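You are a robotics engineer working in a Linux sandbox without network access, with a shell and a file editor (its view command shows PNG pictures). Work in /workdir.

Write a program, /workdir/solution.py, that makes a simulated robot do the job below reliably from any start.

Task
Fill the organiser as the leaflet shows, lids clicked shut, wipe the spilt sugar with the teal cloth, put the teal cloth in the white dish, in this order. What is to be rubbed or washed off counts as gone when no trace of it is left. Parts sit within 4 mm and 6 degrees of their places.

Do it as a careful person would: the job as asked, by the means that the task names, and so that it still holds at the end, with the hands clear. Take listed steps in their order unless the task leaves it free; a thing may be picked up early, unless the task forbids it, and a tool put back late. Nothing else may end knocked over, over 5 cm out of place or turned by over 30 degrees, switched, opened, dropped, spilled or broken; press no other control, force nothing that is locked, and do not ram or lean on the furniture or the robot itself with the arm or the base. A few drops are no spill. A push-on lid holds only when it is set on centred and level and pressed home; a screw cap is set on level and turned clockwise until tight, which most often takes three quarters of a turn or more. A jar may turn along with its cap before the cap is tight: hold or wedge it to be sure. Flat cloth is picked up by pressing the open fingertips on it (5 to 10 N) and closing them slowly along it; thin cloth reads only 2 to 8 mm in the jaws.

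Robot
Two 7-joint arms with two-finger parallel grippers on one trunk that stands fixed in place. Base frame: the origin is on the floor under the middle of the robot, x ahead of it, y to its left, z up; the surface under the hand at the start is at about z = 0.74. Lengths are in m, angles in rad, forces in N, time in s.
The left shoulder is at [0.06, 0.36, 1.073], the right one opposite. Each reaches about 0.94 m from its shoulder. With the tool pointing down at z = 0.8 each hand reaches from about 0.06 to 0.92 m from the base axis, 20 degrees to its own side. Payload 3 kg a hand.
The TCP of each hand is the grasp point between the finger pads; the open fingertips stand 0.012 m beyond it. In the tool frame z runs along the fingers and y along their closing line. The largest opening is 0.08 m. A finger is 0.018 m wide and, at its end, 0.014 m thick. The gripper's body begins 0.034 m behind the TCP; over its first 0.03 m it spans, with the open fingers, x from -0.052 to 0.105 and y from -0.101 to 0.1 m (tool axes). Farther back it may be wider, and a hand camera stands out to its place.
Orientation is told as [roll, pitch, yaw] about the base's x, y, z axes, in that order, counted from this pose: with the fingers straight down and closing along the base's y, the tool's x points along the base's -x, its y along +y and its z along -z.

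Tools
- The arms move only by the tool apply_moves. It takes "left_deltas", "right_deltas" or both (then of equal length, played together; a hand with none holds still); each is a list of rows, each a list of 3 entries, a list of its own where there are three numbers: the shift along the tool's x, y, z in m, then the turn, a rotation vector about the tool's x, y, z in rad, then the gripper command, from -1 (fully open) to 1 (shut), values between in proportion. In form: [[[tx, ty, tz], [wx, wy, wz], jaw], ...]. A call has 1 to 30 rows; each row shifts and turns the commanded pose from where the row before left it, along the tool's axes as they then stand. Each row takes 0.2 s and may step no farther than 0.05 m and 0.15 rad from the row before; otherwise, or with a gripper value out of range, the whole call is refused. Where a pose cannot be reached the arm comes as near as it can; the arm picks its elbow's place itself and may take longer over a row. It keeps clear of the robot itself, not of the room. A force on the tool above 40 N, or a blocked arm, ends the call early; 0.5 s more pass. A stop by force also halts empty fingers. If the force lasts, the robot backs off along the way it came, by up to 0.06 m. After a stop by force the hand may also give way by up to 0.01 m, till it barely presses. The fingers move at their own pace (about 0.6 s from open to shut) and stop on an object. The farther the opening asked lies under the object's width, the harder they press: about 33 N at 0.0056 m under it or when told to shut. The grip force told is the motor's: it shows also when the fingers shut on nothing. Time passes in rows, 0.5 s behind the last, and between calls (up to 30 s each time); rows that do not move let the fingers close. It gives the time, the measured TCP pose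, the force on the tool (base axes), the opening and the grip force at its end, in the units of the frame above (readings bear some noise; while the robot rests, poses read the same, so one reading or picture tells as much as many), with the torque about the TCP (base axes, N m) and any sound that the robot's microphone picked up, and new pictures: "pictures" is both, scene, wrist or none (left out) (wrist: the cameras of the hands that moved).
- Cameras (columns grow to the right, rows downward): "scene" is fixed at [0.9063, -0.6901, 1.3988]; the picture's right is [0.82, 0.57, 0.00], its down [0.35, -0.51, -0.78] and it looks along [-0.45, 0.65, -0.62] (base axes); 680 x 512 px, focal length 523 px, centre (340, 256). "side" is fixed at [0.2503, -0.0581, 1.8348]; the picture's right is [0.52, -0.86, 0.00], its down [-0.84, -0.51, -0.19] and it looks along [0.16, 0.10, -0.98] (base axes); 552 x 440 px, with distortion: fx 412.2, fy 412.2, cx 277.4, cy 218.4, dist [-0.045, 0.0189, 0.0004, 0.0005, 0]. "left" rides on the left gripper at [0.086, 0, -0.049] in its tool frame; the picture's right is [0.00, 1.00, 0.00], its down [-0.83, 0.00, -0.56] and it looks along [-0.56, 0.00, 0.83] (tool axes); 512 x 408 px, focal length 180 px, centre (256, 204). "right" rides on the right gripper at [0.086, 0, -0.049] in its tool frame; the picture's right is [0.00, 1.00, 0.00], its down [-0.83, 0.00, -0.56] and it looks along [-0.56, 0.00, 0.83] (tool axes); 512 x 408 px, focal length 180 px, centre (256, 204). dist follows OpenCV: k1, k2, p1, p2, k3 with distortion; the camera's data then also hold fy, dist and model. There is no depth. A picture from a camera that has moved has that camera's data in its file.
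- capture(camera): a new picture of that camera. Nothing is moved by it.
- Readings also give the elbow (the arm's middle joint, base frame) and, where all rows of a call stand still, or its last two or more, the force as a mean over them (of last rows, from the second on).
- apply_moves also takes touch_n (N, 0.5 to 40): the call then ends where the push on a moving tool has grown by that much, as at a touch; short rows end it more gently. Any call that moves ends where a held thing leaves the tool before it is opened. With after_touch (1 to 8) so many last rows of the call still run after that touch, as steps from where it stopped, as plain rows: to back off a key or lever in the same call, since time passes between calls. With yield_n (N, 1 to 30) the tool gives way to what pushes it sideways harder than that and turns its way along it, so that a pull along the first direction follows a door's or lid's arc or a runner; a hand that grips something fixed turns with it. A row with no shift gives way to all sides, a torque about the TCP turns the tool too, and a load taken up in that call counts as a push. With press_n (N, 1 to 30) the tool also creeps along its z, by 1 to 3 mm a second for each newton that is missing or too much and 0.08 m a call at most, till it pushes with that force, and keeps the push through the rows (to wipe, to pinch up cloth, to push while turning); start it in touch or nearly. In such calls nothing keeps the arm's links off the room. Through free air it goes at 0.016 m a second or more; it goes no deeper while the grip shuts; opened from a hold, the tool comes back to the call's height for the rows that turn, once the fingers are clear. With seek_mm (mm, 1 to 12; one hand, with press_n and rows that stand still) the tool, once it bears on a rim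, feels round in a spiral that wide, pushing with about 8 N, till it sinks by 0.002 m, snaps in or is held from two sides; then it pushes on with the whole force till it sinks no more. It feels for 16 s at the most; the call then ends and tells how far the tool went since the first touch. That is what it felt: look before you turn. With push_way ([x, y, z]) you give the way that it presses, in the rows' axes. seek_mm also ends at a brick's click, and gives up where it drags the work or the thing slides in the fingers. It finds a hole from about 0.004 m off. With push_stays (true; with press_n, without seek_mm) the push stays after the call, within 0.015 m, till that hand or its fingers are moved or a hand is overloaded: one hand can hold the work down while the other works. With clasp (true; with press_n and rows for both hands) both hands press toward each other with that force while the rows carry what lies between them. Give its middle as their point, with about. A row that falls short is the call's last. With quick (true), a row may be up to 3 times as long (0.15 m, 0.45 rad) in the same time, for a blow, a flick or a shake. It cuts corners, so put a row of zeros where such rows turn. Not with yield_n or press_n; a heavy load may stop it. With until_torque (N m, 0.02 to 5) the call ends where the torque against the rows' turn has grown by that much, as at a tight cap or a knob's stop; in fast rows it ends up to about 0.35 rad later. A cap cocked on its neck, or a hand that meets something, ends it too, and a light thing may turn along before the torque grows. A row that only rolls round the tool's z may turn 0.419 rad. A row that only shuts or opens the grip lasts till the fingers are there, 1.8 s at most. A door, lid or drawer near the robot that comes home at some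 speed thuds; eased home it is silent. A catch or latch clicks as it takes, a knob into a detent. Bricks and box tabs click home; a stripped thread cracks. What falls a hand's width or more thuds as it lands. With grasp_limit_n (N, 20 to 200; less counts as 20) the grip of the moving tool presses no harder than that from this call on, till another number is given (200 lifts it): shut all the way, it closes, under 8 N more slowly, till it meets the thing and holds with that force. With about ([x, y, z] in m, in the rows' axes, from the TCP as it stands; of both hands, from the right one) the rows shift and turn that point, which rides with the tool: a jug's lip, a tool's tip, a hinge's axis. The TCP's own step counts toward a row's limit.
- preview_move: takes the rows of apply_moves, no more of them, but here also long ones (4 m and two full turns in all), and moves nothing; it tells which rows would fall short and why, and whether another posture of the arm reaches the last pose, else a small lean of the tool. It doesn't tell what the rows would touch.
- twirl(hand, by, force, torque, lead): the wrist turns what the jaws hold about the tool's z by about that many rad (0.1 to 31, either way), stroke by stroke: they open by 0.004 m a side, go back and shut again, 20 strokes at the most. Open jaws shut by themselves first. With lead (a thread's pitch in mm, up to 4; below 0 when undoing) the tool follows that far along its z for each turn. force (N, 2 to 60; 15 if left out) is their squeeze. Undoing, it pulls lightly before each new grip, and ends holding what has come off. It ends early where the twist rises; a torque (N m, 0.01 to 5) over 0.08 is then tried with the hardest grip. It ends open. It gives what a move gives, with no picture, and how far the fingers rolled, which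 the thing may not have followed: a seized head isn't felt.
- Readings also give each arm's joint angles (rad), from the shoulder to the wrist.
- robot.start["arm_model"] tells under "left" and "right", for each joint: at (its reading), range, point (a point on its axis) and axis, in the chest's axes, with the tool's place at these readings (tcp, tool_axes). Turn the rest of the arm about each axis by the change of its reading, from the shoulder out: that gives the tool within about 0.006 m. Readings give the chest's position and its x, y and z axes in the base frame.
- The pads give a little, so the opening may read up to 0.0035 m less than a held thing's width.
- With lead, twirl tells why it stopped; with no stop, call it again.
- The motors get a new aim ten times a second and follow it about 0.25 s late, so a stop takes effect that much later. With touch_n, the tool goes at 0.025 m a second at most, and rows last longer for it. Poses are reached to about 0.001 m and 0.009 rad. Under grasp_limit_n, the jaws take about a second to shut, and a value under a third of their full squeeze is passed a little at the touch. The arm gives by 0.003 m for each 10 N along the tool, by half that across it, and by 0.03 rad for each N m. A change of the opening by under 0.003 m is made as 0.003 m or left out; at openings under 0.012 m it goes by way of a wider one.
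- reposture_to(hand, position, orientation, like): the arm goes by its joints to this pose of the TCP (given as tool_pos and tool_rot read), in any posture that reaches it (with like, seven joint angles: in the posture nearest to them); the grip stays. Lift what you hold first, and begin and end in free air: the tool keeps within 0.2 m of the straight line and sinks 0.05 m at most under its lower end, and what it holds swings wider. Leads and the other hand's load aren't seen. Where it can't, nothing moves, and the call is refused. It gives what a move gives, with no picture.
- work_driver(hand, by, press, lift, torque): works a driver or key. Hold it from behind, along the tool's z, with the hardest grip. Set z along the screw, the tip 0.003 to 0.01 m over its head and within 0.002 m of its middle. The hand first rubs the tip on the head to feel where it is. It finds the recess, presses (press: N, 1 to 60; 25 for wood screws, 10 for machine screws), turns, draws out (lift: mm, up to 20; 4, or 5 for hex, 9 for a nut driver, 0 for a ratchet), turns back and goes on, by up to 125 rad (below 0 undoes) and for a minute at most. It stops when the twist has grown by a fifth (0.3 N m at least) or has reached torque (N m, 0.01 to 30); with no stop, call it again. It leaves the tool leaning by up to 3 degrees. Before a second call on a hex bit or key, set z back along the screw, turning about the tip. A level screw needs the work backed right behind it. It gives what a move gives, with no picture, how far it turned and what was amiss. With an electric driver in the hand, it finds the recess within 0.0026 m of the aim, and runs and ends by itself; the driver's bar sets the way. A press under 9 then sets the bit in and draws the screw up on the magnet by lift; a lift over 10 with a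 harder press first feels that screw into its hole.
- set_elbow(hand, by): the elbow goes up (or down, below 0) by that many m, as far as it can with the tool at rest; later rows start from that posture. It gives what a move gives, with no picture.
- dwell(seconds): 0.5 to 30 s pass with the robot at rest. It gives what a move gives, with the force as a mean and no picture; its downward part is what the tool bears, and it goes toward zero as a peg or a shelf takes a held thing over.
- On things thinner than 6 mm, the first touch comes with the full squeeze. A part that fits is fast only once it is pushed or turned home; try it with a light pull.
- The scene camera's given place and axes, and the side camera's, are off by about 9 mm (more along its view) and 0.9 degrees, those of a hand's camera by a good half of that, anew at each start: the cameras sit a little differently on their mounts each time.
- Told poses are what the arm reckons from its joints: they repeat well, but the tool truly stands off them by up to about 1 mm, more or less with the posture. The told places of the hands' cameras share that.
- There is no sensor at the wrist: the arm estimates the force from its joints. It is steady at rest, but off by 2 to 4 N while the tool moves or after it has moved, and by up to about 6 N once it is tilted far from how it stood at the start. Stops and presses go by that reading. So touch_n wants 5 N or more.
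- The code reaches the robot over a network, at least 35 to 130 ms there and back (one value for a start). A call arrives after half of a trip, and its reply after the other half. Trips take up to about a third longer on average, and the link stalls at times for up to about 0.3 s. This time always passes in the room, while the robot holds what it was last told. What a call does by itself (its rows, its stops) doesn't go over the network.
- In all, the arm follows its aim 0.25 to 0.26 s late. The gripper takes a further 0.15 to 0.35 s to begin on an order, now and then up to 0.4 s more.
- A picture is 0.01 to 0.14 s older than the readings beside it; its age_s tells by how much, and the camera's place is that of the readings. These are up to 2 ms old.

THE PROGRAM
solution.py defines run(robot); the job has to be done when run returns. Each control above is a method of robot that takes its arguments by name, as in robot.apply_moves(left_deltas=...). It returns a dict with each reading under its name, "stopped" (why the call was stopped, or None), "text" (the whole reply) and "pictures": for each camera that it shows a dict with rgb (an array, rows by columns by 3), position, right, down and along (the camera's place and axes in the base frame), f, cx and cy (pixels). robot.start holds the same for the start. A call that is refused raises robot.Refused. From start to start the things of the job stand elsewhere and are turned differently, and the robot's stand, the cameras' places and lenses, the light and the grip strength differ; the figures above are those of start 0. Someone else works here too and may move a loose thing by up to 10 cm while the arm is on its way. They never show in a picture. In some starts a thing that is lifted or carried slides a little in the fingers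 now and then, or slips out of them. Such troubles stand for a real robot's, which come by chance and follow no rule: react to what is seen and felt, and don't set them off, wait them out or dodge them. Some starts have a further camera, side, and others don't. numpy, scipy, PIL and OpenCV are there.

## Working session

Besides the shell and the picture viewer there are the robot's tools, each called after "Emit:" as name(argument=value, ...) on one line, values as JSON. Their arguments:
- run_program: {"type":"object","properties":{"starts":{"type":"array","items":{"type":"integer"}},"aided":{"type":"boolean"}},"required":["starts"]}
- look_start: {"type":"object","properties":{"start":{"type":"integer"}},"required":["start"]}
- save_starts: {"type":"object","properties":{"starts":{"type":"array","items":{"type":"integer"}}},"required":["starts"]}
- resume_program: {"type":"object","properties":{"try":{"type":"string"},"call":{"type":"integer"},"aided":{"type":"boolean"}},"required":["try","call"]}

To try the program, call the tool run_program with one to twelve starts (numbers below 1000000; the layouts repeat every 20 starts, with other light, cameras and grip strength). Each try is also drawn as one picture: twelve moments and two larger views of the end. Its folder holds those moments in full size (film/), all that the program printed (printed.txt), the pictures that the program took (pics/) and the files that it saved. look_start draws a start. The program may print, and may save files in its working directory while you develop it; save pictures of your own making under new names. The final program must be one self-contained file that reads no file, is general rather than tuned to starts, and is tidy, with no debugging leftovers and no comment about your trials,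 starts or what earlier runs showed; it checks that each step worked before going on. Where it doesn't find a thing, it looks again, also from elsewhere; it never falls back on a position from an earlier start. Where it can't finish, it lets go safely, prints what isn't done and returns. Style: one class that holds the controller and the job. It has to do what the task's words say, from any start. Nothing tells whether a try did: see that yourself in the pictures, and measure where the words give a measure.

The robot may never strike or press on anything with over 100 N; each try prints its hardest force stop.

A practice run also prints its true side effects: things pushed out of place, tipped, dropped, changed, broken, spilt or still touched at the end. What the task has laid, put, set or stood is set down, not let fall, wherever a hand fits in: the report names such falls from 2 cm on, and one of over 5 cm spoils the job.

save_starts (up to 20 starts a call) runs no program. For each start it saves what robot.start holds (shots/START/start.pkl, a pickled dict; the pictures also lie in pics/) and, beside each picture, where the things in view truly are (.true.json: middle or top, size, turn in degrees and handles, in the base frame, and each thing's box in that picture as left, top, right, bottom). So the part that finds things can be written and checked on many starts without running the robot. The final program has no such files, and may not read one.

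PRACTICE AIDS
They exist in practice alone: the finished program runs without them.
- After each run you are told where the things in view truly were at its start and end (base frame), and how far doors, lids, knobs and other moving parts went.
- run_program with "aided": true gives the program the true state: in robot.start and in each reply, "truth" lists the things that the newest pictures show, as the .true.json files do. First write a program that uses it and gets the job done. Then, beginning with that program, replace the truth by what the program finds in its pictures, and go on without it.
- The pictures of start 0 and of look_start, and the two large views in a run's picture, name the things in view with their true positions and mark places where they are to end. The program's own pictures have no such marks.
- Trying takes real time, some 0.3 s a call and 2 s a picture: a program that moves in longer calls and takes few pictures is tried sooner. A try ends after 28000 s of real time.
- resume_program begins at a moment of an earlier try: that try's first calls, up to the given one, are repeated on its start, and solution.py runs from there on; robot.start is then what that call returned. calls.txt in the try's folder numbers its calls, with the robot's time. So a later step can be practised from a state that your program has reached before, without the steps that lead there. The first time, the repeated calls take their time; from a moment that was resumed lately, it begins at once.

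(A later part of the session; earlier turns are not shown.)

Emit:
run_program(starts=[56,57,58,59,60,61,62,63], aided=true)

```text
start 56: the program ran to its end; ended at 620 s after 341 calls; force stops 0; side effects: none; picture: runs/033_start56/film.png
truly, at the start (base frame, m): tissue holder middle [0.74, 0.212, 0.755], turned 128.0 degrees; tissue pack middle [0.468, 0.125, 0.763], turned -128.0 degrees; peach flask middle [0.43, -0.052, 0.8], turned 62.0 degrees; soy sauce cruet middle [0.439, -0.214, 0.783], turned -28.0 degrees; vinegar cruet middle [0.383, -0.133, 0.783], turned -157.0 degrees; toothpick pot middle [0.537, -0.26, 0.77], turned -169.0 degrees; tissue cover middle [0.583, 0.282, 0.762], turned 14.0 degrees; toothpick cap middle [0.587, -0.173, 0.752], turned -23.0 degrees; teal cloth middle [0.428, 0.291, 0.745], its own corners [[0.374, 0.343, 0.741], [0.371, 0.337, 0.744], [0.371, 0.336, 0.746], [0.379, 0.341, 0.749]], 28% lying open; spilt sugar middle [0.445, -0.05, 0.74], turned 90.0 degrees; white dish top [0.712, -0.374, 0.743], turned 112.0 degrees; white dish middle [0.712, -0.374, 0.748], turned -68.0 degrees
truly, at the end (base frame, m): tissue holder middle [0.655, 0.019, 0.761], turned 90.0 degrees; tissue pack middle [0.656, 0.018, 0.773], turned -90.0 degrees; peach flask middle [0.655, -0.103, 0.806], turned 62.0 degrees; soy sauce cruet middle [0.579, 0.053, 0.789], turned -33.0 degrees; vinegar cruet middle [0.58, -0.024, 0.789], turned -159.0 degrees; toothpick pot middle [0.581, -0.104, 0.777], turned -149.0 degrees; tissue cover middle [0.655, 0.019, 0.784], turned 90.0 degrees; toothpick cap middle [0.581, -0.104, 0.802], turned -83.0 degrees; teal cloth middle [0.71, -0.377, 0.761], its own corners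 [[0.658, -0.361, 0.745], [0.655, -0.372, 0.746], [0.65, -0.365, 0.753], [0.657, -0.358, 0.75]], 18% lying open; spilt sugar middle [0.445, -0.05, 0.74], turned 90.0 degrees; white dish top [0.712, -0.374, 0.743], turned 112.0 degrees

start 57: the program ran to its end; ended at 621 s after 346 calls; force stops 0; side effects: none; picture: runs/033_start57/film.png
truly, at the start (base frame, m): tissue holder middle [0.741, 0.301, 0.755], turned -142.0 degrees; tissue pack middle [0.533, 0.251, 0.763], turned 179.0 degrees; peach flask middle [0.381, 0.214, 0.8], turned -68.0 degrees; soy sauce cruet middle [0.496, -0.028, 0.783], turned 41.0 degrees; vinegar cruet middle [0.436, -0.177, 0.783], turned -143.0 degrees; toothpick pot middle [0.515, -0.158, 0.77], turned -170.0 degrees; tissue cover middle [0.556, 0.367, 0.762], turned -105.0 degrees; toothpick cap middle [0.626, -0.116, 0.752], turned 92.0 degrees; teal cloth middle [0.428, 0.391, 0.745], its own corners [[0.374, 0.443, 0.741], [0.372, 0.437, 0.744], [0.371, 0.435, 0.746], [0.379, 0.441, 0.749]], 28% lying open; spilt sugar middle [0.445, 0.05, 0.74], turned 90.0 degrees; white dish top [0.529, -0.335, 0.743], turned -81.0 degrees; white dish middle [0.529, -0.335, 0.748], turned 99.0 degrees; leaflet middle [0.821, -0.023, 0.873], turned -91.0 degrees
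truly, at the end (base frame, m): tissue holder middle [0.655, 0.118, 0.761], turned -90.0 degrees; tissue pack middle [0.656, 0.118, 0.773], turned -90.0 degrees; peach flask middle [0.655, -0.003, 0.806], turned -67.0 degrees; soy sauce cruet middle [0.58, 0.153, 0.789], turned 8.0 degrees; vinegar cruet middle [0.58, 0.074, 0.789], turned -144.0 degrees; toothpick pot middle [0.581, -0.004, 0.777], turned -171.0 degrees; tissue cover middle [0.655, 0.118, 0.784], turned -90.0 degrees; toothpick cap middle [0.581, -0.004, 0.802], turned 42.0 degrees; teal cloth middle [0.534, -0.342, 0.754], its own corners [[0.543, -0.272, 0.746], [0.528, -0.274, 0.749], [0.526, -0.273, 0.751], [0.53, -0.277, 0.757]], 26% lying open; spilt sugar middle [0.445, 0.05, 0.74], turned 90.0 degrees; white dish top [0.529, -0.335, 0.743], turned -81.0 degrees; brush comb middle [0.51, -0.765, 0.751], turned -90.0 degrees; wheel axle middle [0.42, -0.83, 0.749], turned -87.0 degrees

start 58: the program ran to its end; ended at 1273 s after 554 calls; force stops 0; side effects: none; picture: runs/033_start58/film.png
truly, at the start (base frame, m): tissue holder middle [0.614, 0.256, 0.755], turned 68.0 degrees; tissue pack middle [0.448, 0.108, 0.763], turned -71.0 degrees; peach flask middle [0.299, -0.004, 0.8], turned 177.0 degrees; soy sauce cruet middle [0.387, -0.068, 0.783], turned -97.0 degrees; vinegar cruet middle [0.364, 0.162, 0.783], turned -136.0 degrees; toothpick pot middle [0.377, -0.389, 0.77], turned 149.0 degrees; tissue cover middle [0.503, 0.374, 0.762], turned 95.0 degrees; toothpick cap middle [0.345, -0.19, 0.752], turned 74.0 degrees; teal cloth middle [0.378, 0.291, 0.745], its own corners [[0.324, 0.343, 0.741], [0.321, 0.337, 0.744], [0.321, 0.336, 0.746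], [0.329, 0.341, 0.749]], 28% lying open; spilt sugar middle [0.395, -0.05, 0.74], turned 90.0 degrees; white dish top [0.584, -0.294, 0.743], turned 111.0 degrees; white dish middle [0.584, -0.294, 0.748], turned -69.0 degrees; leaflet middle [0.831, 0.015, 0.873], turned -96.0 degrees
truly, at the end (base frame, m): tissue holder middle [0.604, 0.018, 0.761], turned 90.0 degrees; tissue pack middle [0.605, 0.019, 0.773], turned 91.0 degrees; peach flask middle [0.604, -0.103, 0.806], turned 176.0 degrees; soy sauce cruet middle [0.53, 0.053, 0.789], turned -97.0 degrees; vinegar cruet middle [0.53, -0.025, 0.789], turned -136.0 degrees; toothpick pot middle [0.531, -0.103, 0.777], turned -108.0 degrees; tissue cover middle [0.604, 0.018, 0.784], turned 90.0 degrees; toothpick cap middle [0.531, -0.103, 0.802], turned -95.0 degrees; teal cloth middle [0.578, -0.29, 0.757], its own corners [[0.564, -0.229, 0.746], [0.559, -0.231, 0.749], [0.558, -0.233, 0.751], [0.567, -0.23, 0.753]], 21% lying open; spilt sugar middle [0.395, -0.05, 0.74], turned 90.0 degrees; white dish top [0.584, -0.294, 0.743], turned 111.0 degrees

start 59: the program ran to its end; ended at 680 s after 355 calls; force stops 0; side effects: none; picture: runs/033_start59/film.png
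truly, at the start (base frame, m): tissue holder middle [0.623, 0.222, 0.755], turned 101.0 degrees; tissue pack middle [0.401, 0.047, 0.763], turned -18.0 degrees; peach flask middle [0.371, -0.125, 0.8], turned -163.0 degrees; soy sauce cruet middle [0.494, -0.238, 0.783], turned 71.0 degrees; vinegar cruet middle [0.38, -0.03, 0.783], turned 94.0 degrees; toothpick pot middle [0.38, -0.364, 0.77], turned 18.0 degrees; tissue cover middle [0.53, 0.239, 0.762], turned -90.0 degrees; toothpick cap middle [0.451, -0.062, 0.752], turned -155.0 degrees; teal cloth middle [0.378, 0.291, 0.745], its own corners [[0.324, 0.343, 0.741], [0.322, 0.337, 0.744], [0.321, 0.335, 0.746], [0.329, 0.341, 0.749]], 28% lying open; spilt sugar middle [0.395, -0.05, 0.74], turned 90.0 degrees; white dish top [0.573, -0.388, 0.743], turned 85.0 degrees; leaflet middle [0.826, -0.085, 0.873], turned -78.0 degrees; white dish middle [0.573, -0.388, 0.748], turned -95.0 degrees
truly, at the end (base frame, m): tissue holder middle [0.605, 0.017, 0.761], turned 90.0 degrees; tissue pack middle [0.605, 0.018, 0.773], turned -90.0 degrees; peach flask middle [0.605, -0.103, 0.806], turned -167.0 degrees; soy sauce cruet middle [0.529, 0.053, 0.789], turned 73.0 degrees; vinegar cruet middle [0.53, -0.025, 0.789], turned 94.0 degrees; toothpick pot middle [0.53, -0.103, 0.777], turned -147.0 degrees; tissue cover middle [0.605, 0.017, 0.784], turned -90.0 degrees; toothpick cap middle [0.53, -0.103, 0.802], turned -125.0 degrees; teal cloth middle [0.57, -0.382, 0.754], its own corners [[0.502, -0.376, 0.746], [0.503, -0.377, 0.749], [0.503, -0.382, 0.751], [0.509, -0.374, 0.755]], 25% lying open; spilt sugar middle [0.395, -0.05, 0.74], turned 90.0 degrees; white dish top [0.573, -0.388, 0.743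], turned 85.0 degrees

start 60: the program ran to its end; ended at 688 s after 345 calls; force stops 0; side effects: none; picture: runs/033_start60/film.png
truly, at the start (base frame, m): tissue holder middle [0.395, 0.191, 0.755], turned 170.0 degrees; tissue pack middle [0.327, 0.037, 0.763], turned 86.0 degrees; peach flask middle [0.59, -0.14, 0.8], turned -136.0 degrees; soy sauce cruet middle [0.375, -0.175, 0.783], turned -163.0 degrees; vinegar cruet middle [0.395, -0.026, 0.783], turned -53.0 degrees; toothpick pot middle [0.398, -0.328, 0.77], turned -118.0 degrees; tissue cover middle [0.623, 0.268, 0.762], turned 151.0 degrees; toothpick cap middle [0.302, -0.17, 0.752], turned -11.0 degrees; teal cloth middle [0.378, 0.341, 0.745], its own corners [[0.324, 0.393, 0.741], [0.321, 0.387, 0.744], [0.321, 0.386, 0.746], [0.329, 0.391, 0.749]], 28% lying open; spilt sugar middle [0.395, 0.0, 0.74], turned 90.0 degrees; white dish top [0.542, -0.348, 0.743], turned 88.0 degrees; white dish middle [0.542, -0.348, 0.748], turned -92.0 degrees; leaflet middle [0.855, -0.086, 0.873], turned -95.0 degrees
truly, at the end (base frame, m): tissue holder middle [0.605, 0.067, 0.761], turned 90.0 degrees; tissue pack middle [0.605, 0.068, 0.773], turned 90.0 degrees; peach flask middle [0.605, -0.053, 0.806], turned -136.0 degrees; soy sauce cruet middle [0.529, 0.103, 0.789], turned -163.0 degrees; vinegar cruet middle [0.53, 0.026, 0.789], turned 85.0 degrees; toothpick pot middle [0.53, -0.052, 0.777], turned 62.0 degrees; tissue cover middle [0.605, 0.067, 0.784], turned 90.0 degrees; toothpick cap middle [0.53, -0.052, 0.802], turned -18.0 degrees; teal cloth middle [0.553, -0.357, 0.757], its own corners [[0.567, -0.294, 0.745], [0.552, -0.294, 0.748],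 [0.551, -0.293, 0.75], [0.556, -0.295, 0.752]], 22% lying open; spilt sugar middle [0.395, 0.0, 0.74], turned 90.0 degrees; white dish top [0.542, -0.348, 0.743], turned 88.0 degrees; brush comb middle [0.46, -0.815, 0.751], turned -90.0 degrees

start 61: the program ran to its end; ended at 809 s after 389 calls; force stops 0; side effects: none; picture: runs/033_start61/film.png
truly, at the start (base frame, m): tissue holder middle [0.741, 0.265, 0.755], turned -33.0 degrees; tissue pack middle [0.517, -0.146, 0.763], turned 110.0 degrees; peach flask middle [0.517, 0.07, 0.8], turned 98.0 degrees; soy sauce cruet middle [0.468, -0.514, 0.783], turned 83.0 degrees; vinegar cruet middle [0.635, -0.26, 0.783], turned 96.0 degrees; toothpick pot middle [0.541, -0.404, 0.77], turned -152.0 degrees; tissue cover middle [0.616, 0.125, 0.762], turned -94.0 degrees; toothpick cap middle [0.439, -0.162, 0.752], turned 25.0 degrees; teal cloth middle [0.478, 0.241, 0.745], its own corners [[0.424, 0.293, 0.741], [0.421, 0.287, 0.744], [0.421, 0.286, 0.746], [0.429, 0.291, 0.749]], 28% lying open; spilt sugar middle [0.495, -0.1, 0.74], turned 90.0 degrees; white dish top [0.678, -0.415, 0.743], turned 87.0 degrees; white dish middle [0.678, -0.415, 0.748], turned -93.0 degrees; leaflet middle [0.909, -0.119, 0.873], turned -98.0 degrees
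truly, at the end (base frame, m): tissue holder middle [0.705, -0.033, 0.761], turned -90.0 degrees; tissue pack middle [0.705, -0.033, 0.773], turned 90.0 degrees; peach flask middle [0.705, -0.152, 0.806], turned 98.0 degrees; soy sauce cruet middle [0.629, 0.004, 0.789], turned 94.0 degrees; vinegar cruet middle [0.631, -0.074, 0.789], turned 116.0 degrees; toothpick pot middle [0.631, -0.153, 0.777], turned 42.0 degrees; tissue cover middle [0.705, -0.033, 0.784], turned -90.0 degrees; toothpick cap middle [0.631, -0.153, 0.802], turned -5.0 degrees; teal cloth middle [0.676, -0.415, 0.766], its own corners [[0.631, -0.423, 0.745], [0.623, -0.431, 0.745], [0.618, -0.433, 0.746], [0.621, -0.424, 0.746]], 17% lying open; spilt sugar middle [0.495, -0.1, 0.74], turned 90.0 degrees

start 62: the program ran to its end; ended at 829 s after 405 calls; force stops 0; side effects: none; picture: runs/033_start62/film.png
truly, at the start (base frame, m): tissue holder middle [0.64, 0.115, 0.755], turned 34.0 degrees; tissue pack middle [0.371, 0.12, 0.763], turned 153.0 degrees; peach flask middle [0.344, -0.2, 0.8], turned -155.0 degrees; soy sauce cruet middle [0.457, 0.003, 0.783], turned 124.0 degrees; vinegar cruet middle [0.491, 0.1, 0.783], turned -107.0 degrees; toothpick pot middle [0.341, -0.409, 0.77], turned -1.0 degrees; tissue cover middle [0.656, 0.284, 0.762], turned 81.0 degrees; toothpick cap middle [0.685, -0.112, 0.752], turned -82.0 degrees; teal cloth middle [0.378, 0.241, 0.745], its own corners [[0.324, 0.293, 0.741], [0.321, 0.287, 0.744], [0.321, 0.286, 0.746], [0.329, 0.291, 0.749]], 28% lying open; spilt sugar middle [0.395, -0.1, 0.74], turned 90.0 degrees; white dish top [0.522, -0.409, 0.743], turned 136.0 degrees; white dish middle [0.522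, -0.409, 0.748], turned -44.0 degrees; leaflet middle [0.851, -0.134, 0.873], turned -94.0 degrees
truly, at the end (base frame, m): tissue holder middle [0.605, -0.031, 0.761], turned 90.0 degrees; tissue pack middle [0.604, -0.033, 0.773], turned 90.0 degrees; peach flask middle [0.605, -0.153, 0.806], turned -157.0 degrees; soy sauce cruet middle [0.529, 0.003, 0.789], turned 144.0 degrees; vinegar cruet middle [0.529, -0.075, 0.789], turned 89.0 degrees; toothpick pot middle [0.53, -0.152, 0.777], turned -122.0 degrees; tissue cover middle [0.605, -0.031, 0.784], turned 90.0 degrees; toothpick cap middle [0.53, -0.152, 0.802], turned 78.0 degrees; teal cloth middle [0.525, -0.421, 0.761], its own corners [[0.462, -0.429, 0.745], [0.466, -0.435, 0.748], [0.466, -0.438, 0.749], [0.468, -0.432, 0.752]], 19% lying open; spilt sugar middle [0.395, -0.1, 0.74], turned 90.0 degrees; white dish top [0.522, -0.409, 0.743], turned 136.0 degrees; white dish middle [0.522, -0.409, 0.748], turned -44.0 degrees

start 63: the program ran to its end; ended at 874 s after 414 calls; force stops 0; side effects: none; picture: runs/033_start63/film.png
truly, at the start (base frame, m): tissue holder middle [0.577, 0.107, 0.755], turned 6.0 degrees; tissue pack middle [0.395, 0.049, 0.763], turned -65.0 degrees; peach flask middle [0.408, -0.137, 0.8], turned -153.0 degrees; soy sauce cruet middle [0.54, -0.263, 0.783], turned 137.0 degrees; vinegar cruet middle [0.435, -0.273, 0.783], turned -103.0 degrees; toothpick pot middle [0.303, -0.349, 0.77], turned 57.0 degrees; tissue cover middle [0.579, 0.211, 0.762], turned -165.0 degrees; toothpick cap middle [0.316, -0.253, 0.752], turned -118.0 degrees; teal cloth middle [0.328, 0.241, 0.745], its own corners [[0.274, 0.293, 0.741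], [0.271, 0.287, 0.744], [0.271, 0.286, 0.746], [0.279, 0.291, 0.749]], 28% lying open; spilt sugar middle [0.345, -0.1, 0.74], turned 90.0 degrees; white dish top [0.48, -0.416, 0.743], turned 81.0 degrees; white dish middle [0.48, -0.416, 0.748], turned -99.0 degrees; leaflet middle [0.793, -0.01, 0.873], turned -90.0 degrees
truly, at the end (base frame, m): tissue holder middle [0.555, -0.032, 0.761], turned 90.0 degrees; tissue pack middle [0.556, -0.032, 0.773], turned -90.0 degrees; peach flask middle [0.555, -0.153, 0.806], turned -153.0 degrees; soy sauce cruet middle [0.481, 0.004, 0.789], turned 137.0 degrees; vinegar cruet middle [0.481, -0.075, 0.789], turned -97.0 degrees; toothpick pot middle [0.481, -0.154, 0.777], turned -168.0 degrees; tissue cover middle [0.555, -0.032, 0.784], turned -90.0 degrees; toothpick cap middle [0.481, -0.154, 0.802], turned 67.0 degrees; teal cloth middle [0.477, -0.412, 0.762], its own corners [[0.43, -0.389, 0.745], [0.428, -0.393, 0.747], [0.433, -0.372, 0.747], [0.441, -0.363, 0.754]], 19% lying open; spilt sugar middle [0.345, -0.1, 0.74], turned 90.0 degrees; white dish top [0.48, -0.416, 0.743], turned 81.0 degrees; white dish middle [0.48, -0.416, 0.748], turned -99.0 degrees
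```

```bash
cd /workdir; python an3.py 033
```

```text
== 033_start56  
   pack: INJ moving@74/25 
   soy: INJ moving@156/47 
   vinegar: INJ moving@196/59
== 033_start57  
   pack: INJ harsh@77/25 
   soy: INJ harsh@162/47 soy t90@171/51 RELAY@171/51 slid[-1.7 -0.3 4.8]@183/55 release!@188/56 soy t90@196/60 
   cap: INJ moving@261/78
== 033_start58  
   holder: INJ harsh@59/20 
   pack: INJ moving@107/36 pack t90@116/40 pack t90@124/44 ROUGH@126/44 pack t90@150/51 RELAY@150/51 
   cap: INJ moving@301/89 found cap 0.29 n FAIL err[-38.7 80.2 0.0] tilt 0/180@310/93 cap t180@327/101 cap t180@336/105 ROUGH@338/105 cap t180@359/112 RELAY@359/112 approach!@363/113 cap t180@372/117 RELAY@374/117 OUT OF REACH@378/117 approach!@378/117 OUT OF REACH@379/117 OUT OF REACH@381/118 OUT OF REACH@383/119 OUT OF REACH@385/120 OUT OF REACH@387/121 OUT OF REACH@388/121 OUT OF REACH@389/121 cap t179@398/125 cap t180@407/129 RELAY@407/129 release!@424/134 cap t90@433/138 release!@452/143 
   cloth: lay_cloth!@524/163
== 033_start59  
   flask: INJ moving@116/35 
   soy: INJ moving@158/47 
   pot: OUT OF REACH@218/64 OUT OF REACH@220/64 INJ moving@221/64 OUT OF REACH@222/64 set_down!@222/64 OUT OF REACH@223/64 OUT OF REACH@224/64
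== 033_start60  
   cover: INJ moving@92/30 cover t7@101/34 
   vinegar: INJ moving@174/52 vinegar t90@183/56 vinegar t90@191/60 
   cap: INJ moving@251/73
== 033_start61  
   cover: INJ harsh@93/30 cover t175@102/34 cover t175@110/38 RELAY@110/38 
   soy: INJ moving@193/56 
   pot: INJ moving@254/73 pot t90@263/77
== 033_start62  
   pack: INJ moving@78/25 slid[-3.2 -0.7 1.6]@99/33 
   flask: INJ moving@145/42 
   soy: INJ moving@188/54 soy t28@197/58 
   vinegar: LEFT THE TOOL@225/66 LEFT THE TOOL@246/73 vinegar t90@256/77 vinegar t90@264/81 slid[-3.2 -0.3 1.6]@278/85
== 033_start63  
   pack: LEFT THE TOOL@75/25 INJ harsh@80/25 
   vinegar: INJ moving@189/52 LEFT THE TOOL@211/60 
   cap: INJ moving@256/72 cap t90@265/76 cap t90@273/80 ROUGH@273/80 cap t90@296/87 release!@316/92
```

```bash
cd /workdir && ls && wc -l src/*.py && cat build.sh
```

```text
an.py
an2.py
an3.py
base.py
build.sh
colstat.py
data.py
dev.py
exp.py
expcore.py
expmain.py
fitshape.py
fittray.py
layouts.py
mkc.py
mkcal.py
mkinj.sh
pics
rp.py
runs
shots
solution.py
src
start0
swatch.py
t1.py
tmp
tp1.py
tv1.py
tv2.py
tv3.py
tv4.py
tv5.py
tv6.py
vt.py
   387 src/a_geometry.py
   597 src/b_vision.py
   325 src/c_planning.py
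   634 src/d_job.py
    23 src/inject.py
    88 src/spy.py
  2054 total
#!/bin/bash
# build.sh [final]
cd /workdir; cat src/a_geometry.py src/b_vision.py src/c_planning.py src/d_job.py > tmp/final.py
if [ "$1" = final ]; then cp tmp/final.py solution.py; else cat tmp/final.py src/spy.py $2 > solution.py; fi
python -c "import ast;ast.parse(open('solution.py').read())" && wc -l solution.py
```

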